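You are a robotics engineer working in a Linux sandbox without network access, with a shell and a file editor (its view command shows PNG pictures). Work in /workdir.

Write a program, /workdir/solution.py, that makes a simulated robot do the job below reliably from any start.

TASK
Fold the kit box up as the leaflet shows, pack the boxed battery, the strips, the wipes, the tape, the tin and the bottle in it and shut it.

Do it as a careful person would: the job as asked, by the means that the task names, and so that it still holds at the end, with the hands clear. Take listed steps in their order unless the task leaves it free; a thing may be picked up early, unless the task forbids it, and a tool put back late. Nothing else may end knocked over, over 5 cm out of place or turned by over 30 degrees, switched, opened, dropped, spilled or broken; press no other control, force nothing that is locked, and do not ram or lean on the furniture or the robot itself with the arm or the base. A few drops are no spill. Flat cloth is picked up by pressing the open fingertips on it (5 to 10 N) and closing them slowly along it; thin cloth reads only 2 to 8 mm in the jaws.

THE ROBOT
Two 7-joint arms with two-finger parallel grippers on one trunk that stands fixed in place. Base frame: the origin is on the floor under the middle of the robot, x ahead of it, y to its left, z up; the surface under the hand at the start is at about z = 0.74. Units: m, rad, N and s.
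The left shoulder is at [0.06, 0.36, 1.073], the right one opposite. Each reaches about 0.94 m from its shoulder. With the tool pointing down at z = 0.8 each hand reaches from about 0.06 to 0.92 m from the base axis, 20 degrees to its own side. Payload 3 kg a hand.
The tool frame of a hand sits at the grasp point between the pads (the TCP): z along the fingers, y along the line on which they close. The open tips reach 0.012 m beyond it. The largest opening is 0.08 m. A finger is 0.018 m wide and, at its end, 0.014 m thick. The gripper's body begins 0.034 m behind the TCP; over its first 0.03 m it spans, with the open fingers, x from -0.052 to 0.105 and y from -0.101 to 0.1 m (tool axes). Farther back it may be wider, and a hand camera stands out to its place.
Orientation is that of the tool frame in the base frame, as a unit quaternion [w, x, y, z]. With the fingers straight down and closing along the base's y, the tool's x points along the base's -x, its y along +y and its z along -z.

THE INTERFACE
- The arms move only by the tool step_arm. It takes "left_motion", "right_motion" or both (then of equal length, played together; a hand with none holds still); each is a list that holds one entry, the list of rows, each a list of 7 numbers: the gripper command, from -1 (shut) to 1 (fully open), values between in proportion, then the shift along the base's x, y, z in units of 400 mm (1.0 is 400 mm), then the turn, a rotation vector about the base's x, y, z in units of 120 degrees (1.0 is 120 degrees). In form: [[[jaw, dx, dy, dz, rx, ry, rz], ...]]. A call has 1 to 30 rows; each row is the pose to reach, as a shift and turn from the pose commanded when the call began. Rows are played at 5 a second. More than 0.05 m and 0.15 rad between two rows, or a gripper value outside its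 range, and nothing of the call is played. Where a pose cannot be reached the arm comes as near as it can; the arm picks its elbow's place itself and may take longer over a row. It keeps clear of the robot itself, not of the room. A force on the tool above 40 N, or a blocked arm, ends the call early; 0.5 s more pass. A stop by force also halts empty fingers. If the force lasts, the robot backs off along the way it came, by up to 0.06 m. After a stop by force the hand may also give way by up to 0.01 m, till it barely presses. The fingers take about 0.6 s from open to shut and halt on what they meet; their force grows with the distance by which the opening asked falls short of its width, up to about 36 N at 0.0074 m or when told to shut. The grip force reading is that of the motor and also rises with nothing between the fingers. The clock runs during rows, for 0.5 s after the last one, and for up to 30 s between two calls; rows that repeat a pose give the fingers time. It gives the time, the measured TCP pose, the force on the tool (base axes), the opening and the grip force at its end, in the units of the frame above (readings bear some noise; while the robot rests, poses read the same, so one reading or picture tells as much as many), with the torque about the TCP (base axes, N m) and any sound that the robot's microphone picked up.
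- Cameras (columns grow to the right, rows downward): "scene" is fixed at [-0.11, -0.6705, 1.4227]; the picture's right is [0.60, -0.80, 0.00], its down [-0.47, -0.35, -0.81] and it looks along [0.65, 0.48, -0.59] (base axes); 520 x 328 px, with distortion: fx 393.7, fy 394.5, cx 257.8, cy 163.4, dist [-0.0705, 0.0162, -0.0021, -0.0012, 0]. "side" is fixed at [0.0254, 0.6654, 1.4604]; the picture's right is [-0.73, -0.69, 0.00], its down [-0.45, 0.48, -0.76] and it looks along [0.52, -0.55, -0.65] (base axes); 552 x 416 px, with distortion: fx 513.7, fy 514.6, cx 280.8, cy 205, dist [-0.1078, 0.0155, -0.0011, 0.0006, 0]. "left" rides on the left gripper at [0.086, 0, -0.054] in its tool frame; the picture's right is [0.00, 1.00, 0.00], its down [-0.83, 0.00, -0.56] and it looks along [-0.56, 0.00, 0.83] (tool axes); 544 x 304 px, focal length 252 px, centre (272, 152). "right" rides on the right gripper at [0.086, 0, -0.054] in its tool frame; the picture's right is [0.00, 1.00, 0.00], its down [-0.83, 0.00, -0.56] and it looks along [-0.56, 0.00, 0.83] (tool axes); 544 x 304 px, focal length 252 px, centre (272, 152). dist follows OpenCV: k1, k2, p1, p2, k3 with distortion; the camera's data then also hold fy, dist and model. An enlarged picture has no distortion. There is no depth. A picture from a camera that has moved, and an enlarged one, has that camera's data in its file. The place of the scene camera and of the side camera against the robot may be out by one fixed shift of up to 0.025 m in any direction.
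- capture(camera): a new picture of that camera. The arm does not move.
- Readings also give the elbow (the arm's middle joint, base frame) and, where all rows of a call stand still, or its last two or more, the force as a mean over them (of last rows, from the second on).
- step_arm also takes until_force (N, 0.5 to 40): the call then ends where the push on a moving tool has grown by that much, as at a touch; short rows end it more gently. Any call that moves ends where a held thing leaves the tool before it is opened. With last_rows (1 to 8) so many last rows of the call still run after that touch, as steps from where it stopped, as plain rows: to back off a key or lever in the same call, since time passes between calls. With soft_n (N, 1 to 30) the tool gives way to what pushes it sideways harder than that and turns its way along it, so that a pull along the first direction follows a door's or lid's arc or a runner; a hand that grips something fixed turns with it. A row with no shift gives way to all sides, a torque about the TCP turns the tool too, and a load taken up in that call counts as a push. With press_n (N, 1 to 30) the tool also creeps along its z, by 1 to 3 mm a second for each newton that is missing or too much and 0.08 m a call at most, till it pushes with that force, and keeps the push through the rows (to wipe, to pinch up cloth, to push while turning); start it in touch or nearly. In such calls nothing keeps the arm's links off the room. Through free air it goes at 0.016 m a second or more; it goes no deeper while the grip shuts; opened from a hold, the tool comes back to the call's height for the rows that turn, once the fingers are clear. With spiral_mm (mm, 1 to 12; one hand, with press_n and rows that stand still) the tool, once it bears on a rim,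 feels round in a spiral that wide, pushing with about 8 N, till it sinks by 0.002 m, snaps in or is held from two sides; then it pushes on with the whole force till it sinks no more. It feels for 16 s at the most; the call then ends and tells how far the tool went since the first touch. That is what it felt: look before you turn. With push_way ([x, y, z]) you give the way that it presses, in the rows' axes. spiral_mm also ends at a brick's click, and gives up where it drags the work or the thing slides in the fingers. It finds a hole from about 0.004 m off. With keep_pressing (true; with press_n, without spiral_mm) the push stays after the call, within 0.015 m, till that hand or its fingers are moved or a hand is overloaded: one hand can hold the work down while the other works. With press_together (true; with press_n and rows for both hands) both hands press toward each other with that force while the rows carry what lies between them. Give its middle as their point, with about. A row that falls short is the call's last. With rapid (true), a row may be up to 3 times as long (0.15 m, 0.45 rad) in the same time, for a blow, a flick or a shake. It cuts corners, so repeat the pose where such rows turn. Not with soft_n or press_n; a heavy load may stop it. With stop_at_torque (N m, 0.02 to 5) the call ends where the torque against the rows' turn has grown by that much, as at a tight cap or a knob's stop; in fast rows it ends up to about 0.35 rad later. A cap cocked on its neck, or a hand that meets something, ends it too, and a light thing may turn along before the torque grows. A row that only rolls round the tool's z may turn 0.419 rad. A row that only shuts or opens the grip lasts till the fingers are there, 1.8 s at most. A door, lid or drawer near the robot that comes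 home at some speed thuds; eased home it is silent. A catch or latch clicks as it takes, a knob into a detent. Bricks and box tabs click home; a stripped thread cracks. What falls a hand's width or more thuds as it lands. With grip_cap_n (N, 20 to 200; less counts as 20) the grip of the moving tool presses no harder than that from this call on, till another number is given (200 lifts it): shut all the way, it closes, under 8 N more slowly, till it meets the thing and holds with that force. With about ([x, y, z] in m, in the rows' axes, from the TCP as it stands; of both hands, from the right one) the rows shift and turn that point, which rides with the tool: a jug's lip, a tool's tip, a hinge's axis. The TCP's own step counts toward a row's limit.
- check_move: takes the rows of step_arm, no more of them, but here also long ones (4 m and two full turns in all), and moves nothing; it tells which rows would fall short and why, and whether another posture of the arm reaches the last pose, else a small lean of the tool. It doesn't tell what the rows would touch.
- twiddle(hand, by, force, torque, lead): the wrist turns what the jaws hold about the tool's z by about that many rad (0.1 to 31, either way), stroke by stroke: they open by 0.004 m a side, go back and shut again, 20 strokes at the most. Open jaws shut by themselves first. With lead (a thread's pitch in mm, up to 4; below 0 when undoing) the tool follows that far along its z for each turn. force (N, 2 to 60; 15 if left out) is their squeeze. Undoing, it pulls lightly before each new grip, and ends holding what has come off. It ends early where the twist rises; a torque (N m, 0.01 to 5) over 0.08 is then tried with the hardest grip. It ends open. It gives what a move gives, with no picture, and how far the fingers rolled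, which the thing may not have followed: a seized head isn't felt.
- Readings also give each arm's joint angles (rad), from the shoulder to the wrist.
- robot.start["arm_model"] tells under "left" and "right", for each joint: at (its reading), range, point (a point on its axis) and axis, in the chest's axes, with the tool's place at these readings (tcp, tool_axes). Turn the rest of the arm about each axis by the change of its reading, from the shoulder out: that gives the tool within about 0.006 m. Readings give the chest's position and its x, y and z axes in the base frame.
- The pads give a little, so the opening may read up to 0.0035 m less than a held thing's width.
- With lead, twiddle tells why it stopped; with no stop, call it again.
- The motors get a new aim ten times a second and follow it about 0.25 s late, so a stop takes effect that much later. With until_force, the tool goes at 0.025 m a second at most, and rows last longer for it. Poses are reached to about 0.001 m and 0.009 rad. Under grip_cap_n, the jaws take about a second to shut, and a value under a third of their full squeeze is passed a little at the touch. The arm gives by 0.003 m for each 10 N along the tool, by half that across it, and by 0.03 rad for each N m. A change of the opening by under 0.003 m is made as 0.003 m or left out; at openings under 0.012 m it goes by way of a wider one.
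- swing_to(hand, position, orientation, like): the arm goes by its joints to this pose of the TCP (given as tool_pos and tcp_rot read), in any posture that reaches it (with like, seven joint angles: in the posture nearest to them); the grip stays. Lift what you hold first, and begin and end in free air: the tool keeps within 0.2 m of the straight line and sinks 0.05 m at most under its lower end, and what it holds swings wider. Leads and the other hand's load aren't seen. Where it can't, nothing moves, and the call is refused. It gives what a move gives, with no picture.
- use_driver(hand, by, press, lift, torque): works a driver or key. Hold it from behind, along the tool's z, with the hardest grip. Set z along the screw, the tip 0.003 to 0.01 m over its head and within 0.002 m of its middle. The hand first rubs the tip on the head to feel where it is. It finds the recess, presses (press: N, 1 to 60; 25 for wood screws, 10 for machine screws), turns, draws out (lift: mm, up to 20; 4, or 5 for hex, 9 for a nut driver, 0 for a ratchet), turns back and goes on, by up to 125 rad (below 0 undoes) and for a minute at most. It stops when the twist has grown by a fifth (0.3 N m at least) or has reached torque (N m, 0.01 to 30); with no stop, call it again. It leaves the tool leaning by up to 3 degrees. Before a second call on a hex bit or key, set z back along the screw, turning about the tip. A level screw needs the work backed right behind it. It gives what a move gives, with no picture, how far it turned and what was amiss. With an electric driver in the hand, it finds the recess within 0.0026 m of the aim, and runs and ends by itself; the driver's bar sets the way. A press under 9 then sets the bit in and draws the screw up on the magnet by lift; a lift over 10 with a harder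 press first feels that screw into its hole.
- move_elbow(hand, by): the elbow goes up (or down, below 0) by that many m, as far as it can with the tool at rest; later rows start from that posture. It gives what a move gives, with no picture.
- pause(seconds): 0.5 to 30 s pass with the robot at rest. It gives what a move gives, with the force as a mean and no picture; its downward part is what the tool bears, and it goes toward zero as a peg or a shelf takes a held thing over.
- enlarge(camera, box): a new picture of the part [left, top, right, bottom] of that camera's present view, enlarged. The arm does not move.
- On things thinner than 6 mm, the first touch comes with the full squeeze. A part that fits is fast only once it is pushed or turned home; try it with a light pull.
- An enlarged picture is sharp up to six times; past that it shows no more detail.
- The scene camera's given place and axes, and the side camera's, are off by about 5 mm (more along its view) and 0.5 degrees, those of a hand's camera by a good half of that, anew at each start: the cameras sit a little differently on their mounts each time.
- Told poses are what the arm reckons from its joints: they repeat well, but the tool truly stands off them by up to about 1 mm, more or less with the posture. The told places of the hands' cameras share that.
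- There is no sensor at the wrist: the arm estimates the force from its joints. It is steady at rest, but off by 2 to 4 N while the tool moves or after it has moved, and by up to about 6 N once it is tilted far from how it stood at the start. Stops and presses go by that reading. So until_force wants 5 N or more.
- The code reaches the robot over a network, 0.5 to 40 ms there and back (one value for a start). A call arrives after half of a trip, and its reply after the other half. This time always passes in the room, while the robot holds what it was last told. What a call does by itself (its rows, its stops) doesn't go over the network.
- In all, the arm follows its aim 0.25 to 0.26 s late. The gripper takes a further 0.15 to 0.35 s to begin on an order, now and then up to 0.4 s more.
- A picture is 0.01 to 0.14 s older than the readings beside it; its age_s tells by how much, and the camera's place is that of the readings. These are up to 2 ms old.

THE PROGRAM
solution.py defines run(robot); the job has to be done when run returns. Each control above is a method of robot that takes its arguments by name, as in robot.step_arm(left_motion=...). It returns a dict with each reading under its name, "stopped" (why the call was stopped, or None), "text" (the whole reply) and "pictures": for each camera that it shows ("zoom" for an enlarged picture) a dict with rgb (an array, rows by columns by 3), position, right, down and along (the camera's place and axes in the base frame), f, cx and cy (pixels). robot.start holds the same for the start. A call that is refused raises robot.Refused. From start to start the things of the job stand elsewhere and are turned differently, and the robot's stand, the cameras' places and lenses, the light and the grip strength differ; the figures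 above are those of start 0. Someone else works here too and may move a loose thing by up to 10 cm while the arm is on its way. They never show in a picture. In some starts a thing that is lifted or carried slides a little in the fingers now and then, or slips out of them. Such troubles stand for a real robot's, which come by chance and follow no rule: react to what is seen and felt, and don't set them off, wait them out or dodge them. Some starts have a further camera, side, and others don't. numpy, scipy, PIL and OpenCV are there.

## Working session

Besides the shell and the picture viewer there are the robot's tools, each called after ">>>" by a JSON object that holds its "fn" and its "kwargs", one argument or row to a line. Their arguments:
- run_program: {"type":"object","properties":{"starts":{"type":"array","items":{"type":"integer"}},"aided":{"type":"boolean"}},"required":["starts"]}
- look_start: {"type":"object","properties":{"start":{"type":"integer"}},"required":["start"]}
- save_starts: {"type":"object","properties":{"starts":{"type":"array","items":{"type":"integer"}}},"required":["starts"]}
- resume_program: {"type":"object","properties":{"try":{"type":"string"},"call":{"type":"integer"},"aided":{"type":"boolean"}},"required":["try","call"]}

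Start 0 reads:
clock: 0.0
left_tool_pos: [0.6518, 0.2152, 1.0344]
left_tcp_rot: [0.0, -0.001, 1.0, 0.0]
left_wrist_force: [0.0, 0.0, 0.0]
left_ft_torque: [0.0, 0.0, 0.0]
left_opening: 0.0799
left_finger_force: 0.0
left_joint angles: [0.164, 0.216, 0.08, 1.885, -0.019, 1.042, 0.255]
left_elbow: [0.2049, 0.329, 1.3638]
right_tool_pos: [0.489, -0.3438, 1.0347]
right_tcp_rot: [0.0, 0.001, 1.0, 0.0]
right_wrist_force: [0.0, 0.0, 0.0]
right_ft_torque: [0.0, 0.0, 0.0]
right_opening: 0.0799
right_finger_force: 0.2
right_joint angles: [0.037, -0.312, 0.0, 2.508, 0.0, 0.946, 0.038]
right_elbow: [0.041, -0.3611, 1.3988]
chest position: [-0.0001, 0.0001, 1.0729]
chest axes: [[1.0, 0.0004, 0.0], [-0.0004, 1.0, 0.0], [0.0, 0.0, 1.0]]
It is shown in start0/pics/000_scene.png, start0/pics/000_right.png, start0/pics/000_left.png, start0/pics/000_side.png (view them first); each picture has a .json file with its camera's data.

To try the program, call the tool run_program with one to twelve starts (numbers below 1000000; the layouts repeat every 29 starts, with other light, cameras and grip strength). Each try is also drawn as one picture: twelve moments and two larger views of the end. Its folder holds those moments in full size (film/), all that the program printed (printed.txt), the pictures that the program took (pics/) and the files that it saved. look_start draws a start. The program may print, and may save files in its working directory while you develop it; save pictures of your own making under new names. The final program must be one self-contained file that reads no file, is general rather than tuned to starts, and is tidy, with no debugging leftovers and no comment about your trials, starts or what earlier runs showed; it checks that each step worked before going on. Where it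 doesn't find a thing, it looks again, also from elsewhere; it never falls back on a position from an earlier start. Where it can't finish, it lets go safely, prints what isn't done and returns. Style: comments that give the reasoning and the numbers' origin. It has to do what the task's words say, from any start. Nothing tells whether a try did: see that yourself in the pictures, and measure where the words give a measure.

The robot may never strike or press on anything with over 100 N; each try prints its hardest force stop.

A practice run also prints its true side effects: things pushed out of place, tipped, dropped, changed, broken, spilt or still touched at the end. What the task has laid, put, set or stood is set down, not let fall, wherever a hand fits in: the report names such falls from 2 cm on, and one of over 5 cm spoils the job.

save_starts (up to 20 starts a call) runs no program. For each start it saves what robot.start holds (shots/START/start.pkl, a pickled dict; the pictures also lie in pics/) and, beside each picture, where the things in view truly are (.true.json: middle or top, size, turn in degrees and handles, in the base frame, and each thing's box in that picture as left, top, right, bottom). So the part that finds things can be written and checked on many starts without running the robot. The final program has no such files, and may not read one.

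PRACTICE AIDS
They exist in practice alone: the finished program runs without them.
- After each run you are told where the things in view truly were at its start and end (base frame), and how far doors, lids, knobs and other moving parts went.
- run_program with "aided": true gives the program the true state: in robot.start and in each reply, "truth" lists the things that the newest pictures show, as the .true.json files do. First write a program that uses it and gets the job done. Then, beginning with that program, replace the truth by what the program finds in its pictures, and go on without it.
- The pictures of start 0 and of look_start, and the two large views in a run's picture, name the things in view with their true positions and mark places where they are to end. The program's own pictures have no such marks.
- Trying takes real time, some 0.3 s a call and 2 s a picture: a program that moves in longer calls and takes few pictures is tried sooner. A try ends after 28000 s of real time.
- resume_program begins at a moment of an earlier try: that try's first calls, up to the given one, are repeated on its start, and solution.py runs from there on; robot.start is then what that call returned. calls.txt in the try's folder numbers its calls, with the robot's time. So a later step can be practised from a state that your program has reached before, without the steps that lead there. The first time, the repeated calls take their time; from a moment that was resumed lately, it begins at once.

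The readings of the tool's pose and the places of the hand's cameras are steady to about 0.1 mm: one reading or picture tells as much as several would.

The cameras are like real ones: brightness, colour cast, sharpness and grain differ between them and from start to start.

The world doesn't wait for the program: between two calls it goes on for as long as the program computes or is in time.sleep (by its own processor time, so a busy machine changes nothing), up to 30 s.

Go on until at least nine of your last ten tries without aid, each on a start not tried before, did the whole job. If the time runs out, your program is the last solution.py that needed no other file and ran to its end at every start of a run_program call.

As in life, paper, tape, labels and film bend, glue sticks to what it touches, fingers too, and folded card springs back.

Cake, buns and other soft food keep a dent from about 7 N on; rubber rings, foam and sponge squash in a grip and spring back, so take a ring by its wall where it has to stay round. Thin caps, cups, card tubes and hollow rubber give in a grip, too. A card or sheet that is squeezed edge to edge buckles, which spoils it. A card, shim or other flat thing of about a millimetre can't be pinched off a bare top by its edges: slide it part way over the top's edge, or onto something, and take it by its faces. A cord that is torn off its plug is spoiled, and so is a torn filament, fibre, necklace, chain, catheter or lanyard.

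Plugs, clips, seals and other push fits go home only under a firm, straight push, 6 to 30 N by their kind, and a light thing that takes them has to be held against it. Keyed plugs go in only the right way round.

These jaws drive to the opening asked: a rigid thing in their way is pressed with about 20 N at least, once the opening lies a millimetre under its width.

```bash
cd /workdir; ls -laR . | head -50; for f in start0/pics/*.json; do echo $f; cat $f; echo; done; nproc; free -g; python3 --version
```

```text
.:
total 16
drwxr-xr-x  4 agent agent 4096 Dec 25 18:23 .
drwxr-xr-x 22 root  root  4096 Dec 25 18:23 ..
drwxr-xr-x  2 agent agent 4096 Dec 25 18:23 pics
drwxr-xr-x  3 agent agent 4096 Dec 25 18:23 start0

./pics:
total 8
drwxr-xr-x 2 agent agent 4096 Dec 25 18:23 .
drwxr-xr-x 4 agent agent 4096 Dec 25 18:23 ..

./start0:
total 12
drwxr-xr-x 3 agent agent 4096 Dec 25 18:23 .
drwxr-xr-x 4 agent agent 4096 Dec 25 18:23 ..
drwxr-xr-x 2 agent agent 4096 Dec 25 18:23 pics

./start0/pics:
total 1020
drwxr-xr-x 2 agent agent   4096 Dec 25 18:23 .
drwxr-xr-x 3 agent agent   4096 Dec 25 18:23 ..
-rw-r--r-- 1 agent agent    194 Jan  1  1970 000_left.json
-rw-r--r-- 1 agent agent 224974 Jan  1  1970 000_left.png
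-rw-r--r-- 1 agent agent    196 Jan  1  1970 000_right.json
-rw-r--r-- 1 agent agent 200934 Jan  1  1970 000_right.png
-rw-r--r-- 1 agent agent    277 Jan  1  1970 000_scene.json
-rw-r--r-- 1 agent agent 240100 Jan  1  1970 000_scene.png
-rw-r--r-- 1 agent agent    278 Jan  1  1970 000_side.json
-rw-r--r-- 1 agent agent 345169 Jan  1  1970 000_side.png
start0/pics/000_left.json
{"position": [0.5649, 0.2146, 1.0878], "right": [-0.0024, 1.0, 0.0003], "down": [0.8264, 0.0017, 0.5631], "along": [0.5631, 0.0016, -0.8264], "f": 251.8, "cx": 272.0, "cy": 152.0, "age_s": 0.03}
start0/pics/000_right.json
{"position": [0.4027, -0.3429, 1.0886], "right": [0.0008, 1.0, 0.0008], "down": [0.8262, -0.0011, 0.5634], "along": [0.5634, 0.0002, -0.8263], "f": 251.8, "cx": 272.0, "cy": 152.0, "age_s": 0.041}
start0/pics/000_scene.json
{"position": [-0.11, -0.6705, 1.4227], "right": [0.5979, -0.8015, 0.0], "down": [-0.4743, -0.3538, -0.8061], "along": [0.6462, 0.482, -0.5917], "f": 393.7, "cx": 257.8, "cy": 163.4, "fy": 394.5, "dist": [-0.0705, 0.0162, -0.0021, -0.0012, 0], "model": "radial", "age_s": 0.066}
start0/pics/000_side.json
{"position": [0.0254, 0.6654, 1.4604], "right": [-0.7278, -0.6858, 0.0], "down": [-0.4488, 0.4763, -0.7561], "along": [0.5185, -0.5503, -0.6544], "f": 513.7, "cx": 280.8, "cy": 205.0, "fy": 514.6, "dist": [-0.1078, 0.0155, -0.0011, 0.0006, 0], "model": "radial", "age_s": 0.127}
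2
               total        used        free      shared  buff/cache   available
Mem:               3           0           3           0           0           3
Swap:              0           0           0
Python 3.13.15
```

View /workdir/start0/pics/000_scene.png

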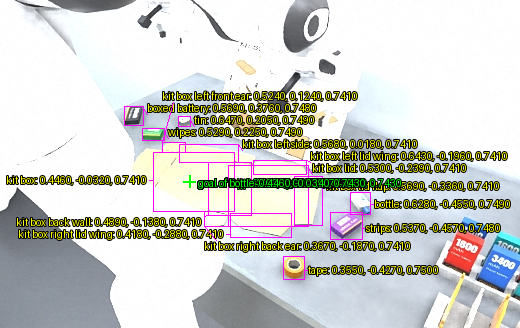

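View /workdir/start0/pics/000_side.png

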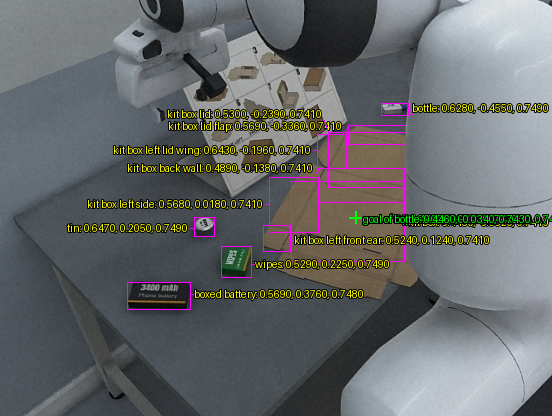

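View /workdir/start0/pics/000_left.png

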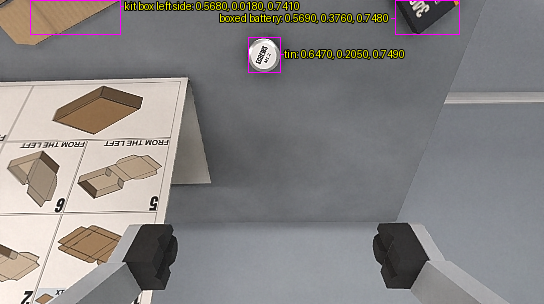

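View /workdir/start0/pics/000_right.png

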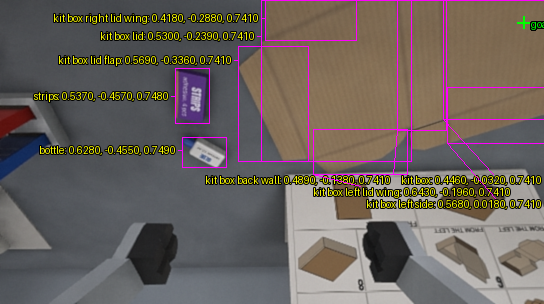

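>>> {"fn": "save_starts", "kwargs": {
  "starts": [0,1,2,3,4,5,6,7,8,9,10,11,12,13,14,15,16,17,18,19]
}}

```text
shots/0: start.pkl, pics/000_scene.true.json, pics/000_right.true.json, pics/000_left.true.json, pics/000_side.true.json
shots/1: start.pkl, pics/000_scene.true.json, pics/000_right.true.json, pics/000_left.true.json, pics/000_side.true.json
shots/2: start.pkl, pics/000_scene.true.json, pics/000_right.true.json, pics/000_left.true.json, pics/000_side.true.json
shots/3: start.pkl, pics/000_scene.true.json, pics/000_right.true.json, pics/000_left.true.json, pics/000_side.true.json
shots/4: start.pkl, pics/000_scene.true.json, pics/000_right.true.json, pics/000_left.true.json, pics/000_side.true.json
shots/5: start.pkl, pics/000_scene.true.json, pics/000_right.true.json, pics/000_left.true.json, pics/000_side.true.json
shots/6: start.pkl, pics/000_scene.true.json, pics/000_right.true.json, pics/000_left.true.json, pics/000_side.true.json
shots/7: start.pkl, pics/000_scene.true.json, pics/000_right.true.json, pics/000_left.true.json, pics/000_side.true.json
shots/8: start.pkl, pics/000_scene.true.json, pics/000_right.true.json, pics/000_left.true.json, pics/000_side.true.json
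shots/9: start.pkl, pics/000_scene.true.json, pics/000_right.true.json, pics/000_left.true.json, pics/000_side.true.json
shots/10: start.pkl, pics/000_scene.true.json, pics/000_right.true.json, pics/000_left.true.json, pics/000_side.true.json
shots/11: start.pkl, pics/000_scene.true.json, pics/000_right.true.json, pics/000_left.true.json, pics/000_side.true.json
shots/12: start.pkl, pics/000_scene.true.json, pics/000_right.true.json, pics/000_left.true.json, pics/000_side.true.json
shots/13: start.pkl, pics/000_scene.true.json, pics/000_right.true.json, pics/000_left.true.json, pics/000_side.true.json
shots/14: start.pkl, pics/000_scene.true.json, pics/000_right.true.json, pics/000_left.true.json, pics/000_side.true.json
shots/15: start.pkl, pics/000_scene.true.json, pics/000_right.true.json, pics/000_left.true.json, pics/000_side.true.json
shots/16: start.pkl, pics/000_scene.true.json, pics/000_right.true.json, pics/000_left.true.json, pics/000_side.true.json
shots/17: start.pkl, pics/000_scene.true.json, pics/000_right.true.json, pics/000_left.true.json, pics/000_side.true.json
shots/18: start.pkl, pics/000_scene.true.json, pics/000_right.true.json, pics/000_left.true.json, pics/000_side.true.json
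shots/19: start.pkl, pics/000_scene.true.json, pics/000_right.true.json, pics/000_left.true.json, pics/000_side.true.json
```

>>> {"fn": "look_start", "kwargs": {
  "start": 1
}}

```text
clock: 0.0
left_tool_pos: [0.5904, 0.2473, 1.0135]
left_tcp_rot: [-0.001, -0.001, 1.0, 0.0]
left_wrist_force: [0.0, 0.0, 0.0]
left_ft_torque: [0.0, 0.0, 0.0]
left_opening: 0.0799
left_finger_force: 0.0
left_joint angles: [0.117, 0.049, 0.094, 2.164, -0.005, 0.93, 0.215]
left_elbow: [0.1559, 0.341, 1.3852]
right_tool_pos: [0.5791, -0.2798, 1.039]
right_tcp_rot: [0.0, -0.001, 1.0, 0.0]
right_wrist_force: [0.0, 0.0, 0.0]
right_ft_torque: [0.0, 0.0, 0.0]
right_opening: 0.0799
right_finger_force: 0.0
right_joint angles: [0.089, -0.031, 0.063, 2.194, 0.002, 0.981, 0.15]
right_elbow: [0.1319, -0.348, 1.3911]
chest position: [0.0001, -0.0, 1.073]
chest axes: [[1.0, 0.0004, 0.0], [-0.0004, 1.0, 0.0], [0.0, 0.0, 1.0]]
pictures: runs/002_start1/pics/000_scene.png, runs/002_start1/pics/000_right.png, runs/002_start1/pics/000_left.png, runs/002_start1/pics/000_side.png
```

```bash
cd /workdir; ls shots/0 shots/0/pics; for c in scene right left side; do echo $c; python3 -c "
import json
d=json.load(open('shots/0/pics/000_$c.true.json'))
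if isinstance(d,dict):
    for k,v in d.items():
        if isinstance(v,list):
            for x in v: print(k,x)
        else: print(k,v)
else:
    for x in d: print(x)
"; done; python3 -c "
import pickle
d=pickle.load(open('shots/0/start.pkl','rb'))
for k,v in d.items():
    if k!='pictures': print(k,':',v)
print({k:list(v.keys()) for k,v in d['pictures'].items()})
"
```

```text
shots/0:
pics
start.pkl

shots/0/pics:
000_left.json
000_left.png
000_left.true.json
000_right.json
000_right.png
000_right.true.json
000_scene.json
000_scene.png
000_scene.true.json
000_side.json
000_side.png
000_side.true.json
scene
time_s 0.0
things {'name': 'kit box', 'centre': [0.446, -0.032, 0.741], 'size': [0.213, 0.178, 0.003], 'yaw': -158.0, 'tilt': 0, 'foot_top_z': [0.74, 0.743], 'box': [153, 152, 234, 211]}
things {'name': 'boxed battery', 'centre': [0.569, 0.376, 0.748], 'size': [0.102, 0.048, 0.017], 'yaw': -137.0, 'tilt': 0, 'foot_top_z': [0.74, 0.757], 'box': [124, 106, 143, 125]}
things {'name': 'kit box inside', 'top': [0.446, -0.034, 0.743], 'size': [0.186, 0.141], 'yaw': -158.0}
things {'name': 'strips', 'centre': [0.537, -0.457, 0.748], 'size': [0.07, 0.04, 0.016], 'yaw': -13.0, 'tilt': 0, 'foot_top_z': [0.74, 0.756], 'box': [330, 212, 362, 239]}
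things {'name': 'wipes', 'centre': [0.529, 0.225, 0.749], 'size': [0.058, 0.046, 0.018], 'yaw': -56.0, 'tilt': 0, 'foot_top_z': [0.74, 0.758], 'box': [142, 128, 164, 140]}
things {'name': 'tape', 'centre': [0.355, -0.427, 0.75], 'size': [0.044, 0.044, 0.02], 'yaw': -60.0, 'tilt': 0, 'foot_top_z': [0.74, 0.76], 'box': [283, 256, 304, 279]}
things {'name': 'tin', 'centre': [0.647, 0.205, 0.749], 'size': [0.04, 0.04, 0.018], 'yaw': 153.0, 'tilt': 0, 'foot_top_z': [0.74, 0.758], 'box': [178, 116, 190, 126]}
things {'name': 'bottle', 'centre': [0.628, -0.455, 0.749], 'size': [0.07, 0.03, 0.018], 'yaw': -126.0, 'tilt': 0, 'foot_top_z': [0.74, 0.758], 'box': [350, 192, 370, 214]}
things {'name': 'kit box lid flap', 'centre': [0.569, -0.336, 0.741], 'handles': [[0.574, -0.348, 0.741]], 'moves': 'turns', 'axis': [-0.93, -0.38, 0.0], 'pivot': [0.561, -0.317, 0.741], 'now': 0.0, 'shut_open': [90.0, 0.0], 'box': [294, 176, 322, 225]}
things {'name': 'kit box right lid wing', 'centre': [0.418, -0.288, 0.741], 'handles': [[0.409, -0.304, 0.741]], 'moves': 'turns', 'axis': [-0.38, 0.93, 0.0], 'pivot': [0.435, -0.277, 0.741], 'now': 0.0, 'shut_open': [90.0, 0.0], 'box': [230, 213, 291, 237]}
things {'name': 'kit box lid', 'centre': [0.53, -0.239, 0.741], 'moves': 'turns', 'axis': [-0.93, -0.38, 0.0], 'pivot': [0.498, -0.161, 0.741], 'now': 0.0, 'shut_open': [90.0, 0.0], 'box': [228, 165, 308, 226]}
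things {'name': 'kit box left front ear', 'centre': [0.524, 0.124, 0.741], 'handles': [[0.506, 0.141, 0.741]], 'moves': 'turns', 'axis': [0.93, 0.38, 0.0], 'pivot': [0.536, 0.097, 0.741], 'now': -0.0, 'shut_open': [90.0, 0.0], 'box': [162, 142, 185, 152]}
things {'name': 'kit box right back ear', 'centre': [0.367, -0.187, 0.741], 'handles': [[0.379, -0.205, 0.741]], 'moves': 'turns', 'axis': [-0.93, -0.38, 0.0], 'pivot': [0.355, -0.161, 0.741], 'now': 0.0, 'shut_open': [90.0, 0.0], 'box': [204, 211, 228, 226]}
things {'name': 'kit box back wall', 'centre': [0.489, -0.138, 0.741], 'moves': 'turns', 'axis': [-0.93, -0.38, 0.0], 'pivot': [0.479, -0.114, 0.741], 'now': -0.0, 'shut_open': [90.0, 0.0], 'box': [208, 162, 251, 215]}
things {'name': 'kit box left lid wing', 'centre': [0.643, -0.196, 0.741], 'handles': [[0.661, -0.201, 0.741]], 'moves': 'turns', 'axis': [0.38, -0.93, 0.0], 'pivot': [0.624, -0.201, 0.741], 'now': 0.0, 'shut_open': [90.0, 0.0], 'box': [253, 160, 306, 174]}
things {'name': 'kit box left side', 'centre': [0.568, 0.018, 0.741], 'moves': 'turns', 'axis': [0.38, -0.93, 0.0], 'pivot': [0.544, 0.008, 0.741], 'now': 0.0, 'shut_open': [90.0, 0.0], 'box': [179, 144, 238, 162]}
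right
time_s 0.0
things {'name': 'kit box', 'centre': [0.446, -0.032, 0.741], 'size': [0.213, 0.178, 0.003], 'yaw': -158.0, 'tilt': 0, 'foot_top_z': [0.74, 0.743], 'box': [443, 0, 544, 119]}
things {'name': 'boxed battery', 'centre': [0.569, 0.376, 0.748], 'size': [0.102, 0.048, 0.017], 'yaw': -137.0, 'tilt': 0, 'foot_top_z': [0.74, 0.757]}
things {'name': 'kit box inside', 'top': [0.446, -0.034, 0.743], 'size': [0.186, 0.141], 'yaw': -158.0}
things {'name': 'strips', 'centre': [0.537, -0.457, 0.748], 'size': [0.07, 0.04, 0.016], 'yaw': -13.0, 'tilt': 0, 'foot_top_z': [0.74, 0.756], 'box': [175, 68, 209, 123]}
things {'name': 'wipes', 'centre': [0.529, 0.225, 0.749], 'size': [0.058, 0.046, 0.018], 'yaw': -56.0, 'tilt': 0, 'foot_top_z': [0.74, 0.758]}
things {'name': 'tape', 'centre': [0.355, -0.427, 0.75], 'size': [0.044, 0.044, 0.02], 'yaw': -60.0, 'tilt': 0, 'foot_top_z': [0.74, 0.76]}
things {'name': 'tin', 'centre': [0.647, 0.205, 0.749], 'size': [0.04, 0.04, 0.018], 'yaw': 153.0, 'tilt': 0, 'foot_top_z': [0.74, 0.758]}
things {'name': 'bottle', 'centre': [0.628, -0.455, 0.749], 'size': [0.07, 0.03, 0.018], 'yaw': -126.0, 'tilt': 0, 'foot_top_z': [0.74, 0.758], 'box': [182, 137, 226, 167]}
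things {'name': 'kit box lid flap', 'centre': [0.569, -0.336, 0.741], 'handles': [[0.574, -0.348, 0.741]], 'moves': 'turns', 'axis': [-0.93, -0.38, 0.0], 'pivot': [0.561, -0.317, 0.741], 'now': 0.0, 'shut_open': [90.0, 0.0], 'box': [238, 46, 308, 161]}
things {'name': 'kit box right lid wing', 'centre': [0.418, -0.288, 0.741], 'handles': [[0.409, -0.304, 0.741]], 'moves': 'turns', 'axis': [-0.38, 0.93, 0.0], 'pivot': [0.435, -0.277, 0.741], 'now': 0.0, 'shut_open': [90.0, 0.0], 'box': [265, 0, 356, 40]}
things {'name': 'kit box lid', 'centre': [0.53, -0.239, 0.741], 'moves': 'turns', 'axis': [-0.93, -0.38, 0.0], 'pivot': [0.498, -0.161, 0.741], 'now': 0.0, 'shut_open': [90.0, 0.0], 'box': [261, 0, 411, 161]}
things {'name': 'kit box left front ear', 'centre': [0.524, 0.124, 0.741], 'handles': [[0.506, 0.141, 0.741]], 'moves': 'turns', 'axis': [0.93, 0.38, 0.0], 'pivot': [0.536, 0.097, 0.741], 'now': -0.0, 'shut_open': [90.0, 0.0]}
things {'name': 'kit box right back ear', 'centre': [0.367, -0.187, 0.741], 'handles': [[0.379, -0.205, 0.741]], 'moves': 'turns', 'axis': [-0.93, -0.38, 0.0], 'pivot': [0.355, -0.161, 0.741], 'now': 0.0, 'shut_open': [90.0, 0.0]}
things {'name': 'kit box back wall', 'centre': [0.489, -0.138, 0.741], 'moves': 'turns', 'axis': [-0.93, -0.38, 0.0], 'pivot': [0.479, -0.114, 0.741], 'now': -0.0, 'shut_open': [90.0, 0.0], 'box': [397, 0, 446, 130]}
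things {'name': 'kit box left lid wing', 'centre': [0.643, -0.196, 0.741], 'handles': [[0.661, -0.201, 0.741]], 'moves': 'turns', 'axis': [0.38, -0.93, 0.0], 'pivot': [0.624, -0.201, 0.741], 'now': 0.0, 'shut_open': [90.0, 0.0], 'box': [313, 129, 407, 174]}
things {'name': 'kit box left side', 'centre': [0.568, 0.018, 0.741], 'moves': 'turns', 'axis': [0.38, -0.93, 0.0], 'pivot': [0.544, 0.008, 0.741], 'now': 0.0, 'shut_open': [90.0, 0.0], 'box': [447, 87, 544, 143]}
left
time_s 0.0
things {'name': 'kit box', 'centre': [0.446, -0.032, 0.741], 'size': [0.213, 0.178, 0.003], 'yaw': -158.0, 'tilt': 0, 'foot_top_z': [0.74, 0.743]}
things {'name': 'boxed battery', 'centre': [0.569, 0.376, 0.748], 'size': [0.102, 0.048, 0.017], 'yaw': -137.0, 'tilt': 0, 'foot_top_z': [0.74, 0.757], 'box': [395, 0, 459, 34]}
things {'name': 'kit box inside', 'top': [0.446, -0.034, 0.743], 'size': [0.186, 0.141], 'yaw': -158.0}
things {'name': 'strips', 'centre': [0.537, -0.457, 0.748], 'size': [0.07, 0.04, 0.016], 'yaw': -13.0, 'tilt': 0, 'foot_top_z': [0.74, 0.756]}
things {'name': 'wipes', 'centre': [0.529, 0.225, 0.749], 'size': [0.058, 0.046, 0.018], 'yaw': -56.0, 'tilt': 0, 'foot_top_z': [0.74, 0.758]}
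things {'name': 'tape', 'centre': [0.355, -0.427, 0.75], 'size': [0.044, 0.044, 0.02], 'yaw': -60.0, 'tilt': 0, 'foot_top_z': [0.74, 0.76]}
things {'name': 'tin', 'centre': [0.647, 0.205, 0.749], 'size': [0.04, 0.04, 0.018], 'yaw': 153.0, 'tilt': 0, 'foot_top_z': [0.74, 0.758], 'box': [248, 37, 280, 72]}
things {'name': 'bottle', 'centre': [0.628, -0.455, 0.749], 'size': [0.07, 0.03, 0.018], 'yaw': -126.0, 'tilt': 0, 'foot_top_z': [0.74, 0.758]}
things {'name': 'kit box lid flap', 'centre': [0.569, -0.336, 0.741], 'handles': [[0.574, -0.348, 0.741]], 'moves': 'turns', 'axis': [-0.93, -0.38, 0.0], 'pivot': [0.561, -0.317, 0.741], 'now': 0.0, 'shut_open': [90.0, 0.0]}
things {'name': 'kit box right lid wing', 'centre': [0.418, -0.288, 0.741], 'handles': [[0.409, -0.304, 0.741]], 'moves': 'turns', 'axis': [-0.38, 0.93, 0.0], 'pivot': [0.435, -0.277, 0.741], 'now': 0.0, 'shut_open': [90.0, 0.0]}
things {'name': 'kit box lid', 'centre': [0.53, -0.239, 0.741], 'moves': 'turns', 'axis': [-0.93, -0.38, 0.0], 'pivot': [0.498, -0.161, 0.741], 'now': 0.0, 'shut_open': [90.0, 0.0]}
things {'name': 'kit box left front ear', 'centre': [0.524, 0.124, 0.741], 'handles': [[0.506, 0.141, 0.741]], 'moves': 'turns', 'axis': [0.93, 0.38, 0.0], 'pivot': [0.536, 0.097, 0.741], 'now': -0.0, 'shut_open': [90.0, 0.0]}
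things {'name': 'kit box right back ear', 'centre': [0.367, -0.187, 0.741], 'handles': [[0.379, -0.205, 0.741]], 'moves': 'turns', 'axis': [-0.93, -0.38, 0.0], 'pivot': [0.355, -0.161, 0.741], 'now': 0.0, 'shut_open': [90.0, 0.0]}
things {'name': 'kit box back wall', 'centre': [0.489, -0.138, 0.741], 'moves': 'turns', 'axis': [-0.93, -0.38, 0.0], 'pivot': [0.479, -0.114, 0.741], 'now': -0.0, 'shut_open': [90.0, 0.0]}
things {'name': 'kit box left lid wing', 'centre': [0.643, -0.196, 0.741], 'handles': [[0.661, -0.201, 0.741]], 'moves': 'turns', 'axis': [0.38, -0.93, 0.0], 'pivot': [0.624, -0.201, 0.741], 'now': 0.0, 'shut_open': [90.0, 0.0]}
things {'name': 'kit box left side', 'centre': [0.568, 0.018, 0.741], 'moves': 'turns', 'axis': [0.38, -0.93, 0.0], 'pivot': [0.544, 0.008, 0.741], 'now': 0.0, 'shut_open': [90.0, 0.0], 'box': [30, 0, 120, 34]}
side
time_s 0.0
things {'name': 'kit box', 'centre': [0.446, -0.032, 0.741], 'size': [0.213, 0.178, 0.003], 'yaw': -158.0, 'tilt': 0, 'foot_top_z': [0.74, 0.743], 'box': [291, 181, 404, 261]}
things {'name': 'boxed battery', 'centre': [0.569, 0.376, 0.748], 'size': [0.102, 0.048, 0.017], 'yaw': -137.0, 'tilt': 0, 'foot_top_z': [0.74, 0.757], 'box': [127, 282, 190, 309]}
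things {'name': 'kit box inside', 'top': [0.446, -0.034, 0.743], 'size': [0.186, 0.141], 'yaw': -158.0}
things {'name': 'strips', 'centre': [0.537, -0.457, 0.748], 'size': [0.07, 0.04, 0.016], 'yaw': -13.0, 'tilt': 0, 'foot_top_z': [0.74, 0.756]}
things {'name': 'wipes', 'centre': [0.529, 0.225, 0.749], 'size': [0.058, 0.046, 0.018], 'yaw': -56.0, 'tilt': 0, 'foot_top_z': [0.74, 0.758], 'box': [221, 246, 251, 277]}
things {'name': 'tape', 'centre': [0.355, -0.427, 0.75], 'size': [0.044, 0.044, 0.02], 'yaw': -60.0, 'tilt': 0, 'foot_top_z': [0.74, 0.76]}
things {'name': 'tin', 'centre': [0.647, 0.205, 0.749], 'size': [0.04, 0.04, 0.018], 'yaw': 153.0, 'tilt': 0, 'foot_top_z': [0.74, 0.758], 'box': [194, 217, 214, 236]}
things {'name': 'bottle', 'centre': [0.628, -0.455, 0.749], 'size': [0.07, 0.03, 0.018], 'yaw': -126.0, 'tilt': 0, 'foot_top_z': [0.74, 0.758], 'box': [381, 103, 408, 115]}
things {'name': 'kit box lid flap', 'centre': [0.569, -0.336, 0.741], 'handles': [[0.574, -0.348, 0.741]], 'moves': 'turns', 'axis': [-0.93, -0.38, 0.0], 'pivot': [0.561, -0.317, 0.741], 'now': 0.0, 'shut_open': [90.0, 0.0], 'box': [348, 125, 405, 144]}
things {'name': 'kit box right lid wing', 'centre': [0.418, -0.288, 0.741], 'handles': [[0.409, -0.304, 0.741]], 'moves': 'turns', 'axis': [-0.38, 0.93, 0.0], 'pivot': [0.435, -0.277, 0.741], 'now': 0.0, 'shut_open': [90.0, 0.0]}
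things {'name': 'kit box lid', 'centre': [0.53, -0.239, 0.741], 'moves': 'turns', 'axis': [-0.93, -0.38, 0.0], 'pivot': [0.498, -0.161, 0.741], 'now': 0.0, 'shut_open': [90.0, 0.0], 'box': [328, 132, 405, 187]}
things {'name': 'kit box left front ear', 'centre': [0.524, 0.124, 0.741], 'handles': [[0.506, 0.141, 0.741]], 'moves': 'turns', 'axis': [0.93, 0.38, 0.0], 'pivot': [0.536, 0.097, 0.741], 'now': -0.0, 'shut_open': [90.0, 0.0], 'box': [263, 225, 290, 251]}
things {'name': 'kit box right back ear', 'centre': [0.367, -0.187, 0.741], 'handles': [[0.379, -0.205, 0.741]], 'moves': 'turns', 'axis': [-0.93, -0.38, 0.0], 'pivot': [0.355, -0.161, 0.741], 'now': 0.0, 'shut_open': [90.0, 0.0]}
things {'name': 'kit box back wall', 'centre': [0.489, -0.138, 0.741], 'moves': 'turns', 'axis': [-0.93, -0.38, 0.0], 'pivot': [0.479, -0.114, 0.741], 'now': -0.0, 'shut_open': [90.0, 0.0], 'box': [319, 168, 404, 202]}
things {'name': 'kit box left lid wing', 'centre': [0.643, -0.196, 0.741], 'handles': [[0.661, -0.201, 0.741]], 'moves': 'turns', 'axis': [0.38, -0.93, 0.0], 'pivot': [0.624, -0.201, 0.741], 'now': 0.0, 'shut_open': [90.0, 0.0], 'box': [317, 134, 346, 168]}
things {'name': 'kit box left side', 'centre': [0.568, 0.018, 0.741], 'moves': 'turns', 'axis': [0.38, -0.93, 0.0], 'pivot': [0.544, 0.008, 0.741], 'now': 0.0, 'shut_open': [90.0, 0.0], 'box': [269, 177, 318, 232]}
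stopped : None
text : clock: 0.0
left_tool_pos: [0.6518, 0.2152, 1.0344]
left_tcp_rot: [0.0, -0.001, 1.0, 0.0]
left_wrist_force: [0.0, 0.0, 0.0]
left_ft_torque: [0.0, 0.0, 0.0]
left_opening: 0.0799
left_finger_force: 0.0
left_joint angles: [0.164, 0.216, 0.08, 1.885, -0.019, 1.042, 0.255]
left_elbow: [0.2049, 0.329, 1.3638]
right_tool_pos: [0.489, -0.3438, 1.0347]
right_tcp_rot: [0.0, 0.001, 1.0, 0.0]
right_wrist_force: [0.0, 0.0, 0.0]
right_ft_torque: [0.0, 0.0, 0.0]
right_opening: 0.0799
right_finger_force: 0.2
right_joint angles: [0.037, -0.312, 0.0, 2.508, 0.0, 0.946, 0.038]
right_elbow: [0.041, -0.3611, 1.3988]
chest position: [-0.0001, 0.0001, 1.0729]
chest axes: [[1.0, 0.0004, 0.0], [-0.0004, 1.0, 0.0], [0.0, 0.0, 1.0]]
clock : 0.0
left_tool_pos : [0.6518, 0.2152, 1.0344]
left_tcp_rot : [0.0, -0.001, 1.0, 0.0]
left_wrist_force : [0.0, 0.0, 0.0]
left_ft_torque : [0.0, 0.0, 0.0]
left_opening : 0.0799
left_finger_force : 0.0
left_joint angles : [0.164, 0.216, 0.08, 1.885, -0.019, 1.042, 0.255]
left_elbow : [0.2049, 0.329, 1.3638]
right_tool_pos : [0.489, -0.3438, 1.0347]
right_tcp_rot : [0.0, 0.001, 1.0, 0.0]
right_wrist_force : [0.0, 0.0, 0.0]
right_ft_torque : [0.0, 0.0, 0.0]
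right_opening : 0.0799
right_finger_force : 0.2
right_joint angles : [0.037, -0.312, 0.0, 2.508, 0.0, 0.946, 0.038]
right_elbow : [0.041, -0.3611, 1.3988]
chest position : [-0.0001, 0.0001, 1.0729]
chest axes : [[1.0, 0.0004, 0.0], [-0.0004, 1.0, 0.0], [0.0, 0.0, 1.0]]
arm_model : {'left': {'at': [0.16476, 0.21625, 0.08063, 1.88426, -0.0199, 1.04214, 0.25429], 'range': [[-2.86234, 2.86234], [-1.72788, 1.72788], [-2.86234, 2.86234], [0.10472, 3.03687], [-2.86234, 2.86234], [-0.57596, 3.12414], [-3.64774, 2.07694]], 'point': [[0.06, 0.36, 0.0], [0.06, 0.36, 0.0], [0.1269, 0.3489, 0.3086], [0.205, 0.3291, 0.291], [0.5667, 0.2371, 0.1684], [0.5667, 0.2371, 0.1684], [0.6518, 0.215, 0.0614]], 'axis': [[0.0, 0.0, -1.0], [0.164, 0.9865, 0.0], [-0.2117, 0.0352, -0.9767], [0.2412, 0.9703, -0.0173], [-0.8357, 0.2167, 0.5046], [0.2509, 0.968, -0.0001], [0.0003, 0.0001, 1.0]], 'slides': [False, False, False, False, False, False, False], 'tcp': [0.6518, 0.215, -0.0386], 'tool_axes': [[-1.0, -0.0007, 0.0003], [-0.0007, 1.0, -0.0001], [-0.0003, -0.0001, -1.0]]}, 'right': {'at': [0.03665, -0.31329, 0.00035, 2.50786, 0.0007, 0.94667, 0.03875], 'range': [[-2.86234, 2.86234], [-1.72788, 1.72788], [-2.86234, 2.86234], [0.10472, 3.03687], [-2.86234, 2.86234], [-0.57596, 3.12414], [-3.64774, 2.07694]], 'point': [[0.06, -0.36, 0.0], [0.06, -0.36, 0.0], [-0.0373, -0.3636, 0.3006], [0.0411, -0.3607, 0.326], [0.4007, -0.3474, 0.1687], [0.4007, -0.3474, 0.1687], [0.4887, -0.3441, 0.0617]], 'axis': [[0.0, 0.0, 1.0], [-0.0366, 0.9993, 0.0], [-0.308, -0.0113, 0.9513], [-0.037, 0.9993, -0.0001], [0.8111, 0.03, -0.5841], [-0.0366, 0.9993, 0.0004], [0.0003, 0.0004, -1.0]], 'slides': [False, False, False, False, False, False, False], 'tcp': [0.4887, -0.3441, -0.0383], 'tool_axes': [[-1.0, 0.0022, -0.0003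], [0.0022, 1.0, 0.0004], [0.0003, 0.0004, -1.0]]}}
{'scene': ['position', 'right', 'down', 'along', 'f', 'cx', 'cy', 'fy', 'dist', 'model', 'age_s', 'rgb'], 'right': ['position', 'right', 'down', 'along', 'f', 'cx', 'cy', 'age_s', 'rgb'], 'left': ['position', 'right', 'down', 'along', 'f', 'cx', 'cy', 'age_s', 'rgb'], 'side': ['position', 'right', 'down', 'along', 'f', 'cx', 'cy', 'fy', 'dist', 'model', 'age_s', 'rgb']}
```

>>> {"fn": "save_starts", "kwargs": {
  "starts": [20,21,22,23,24,25,26,27,28]
}}

```text
shots/20: start.pkl, pics/000_scene.true.json, pics/000_right.true.json, pics/000_left.true.json, pics/000_side.true.json
shots/21: start.pkl, pics/000_scene.true.json, pics/000_right.true.json, pics/000_left.true.json, pics/000_side.true.json
shots/22: start.pkl, pics/000_scene.true.json, pics/000_right.true.json, pics/000_left.true.json, pics/000_side.true.json
shots/23: start.pkl, pics/000_scene.true.json, pics/000_right.true.json, pics/000_left.true.json, pics/000_side.true.json
shots/24: start.pkl, pics/000_scene.true.json, pics/000_right.true.json, pics/000_left.true.json, pics/000_side.true.json
shots/25: start.pkl, pics/000_scene.true.json, pics/000_right.true.json, pics/000_left.true.json, pics/000_side.true.json
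shots/26: start.pkl, pics/000_scene.true.json, pics/000_right.true.json, pics/000_left.true.json, pics/000_side.true.json
shots/27: start.pkl, pics/000_scene.true.json, pics/000_right.true.json, pics/000_left.true.json, pics/000_side.true.json
shots/28: start.pkl, pics/000_scene.true.json, pics/000_right.true.json, pics/000_left.true.json, pics/000_side.true.json
```

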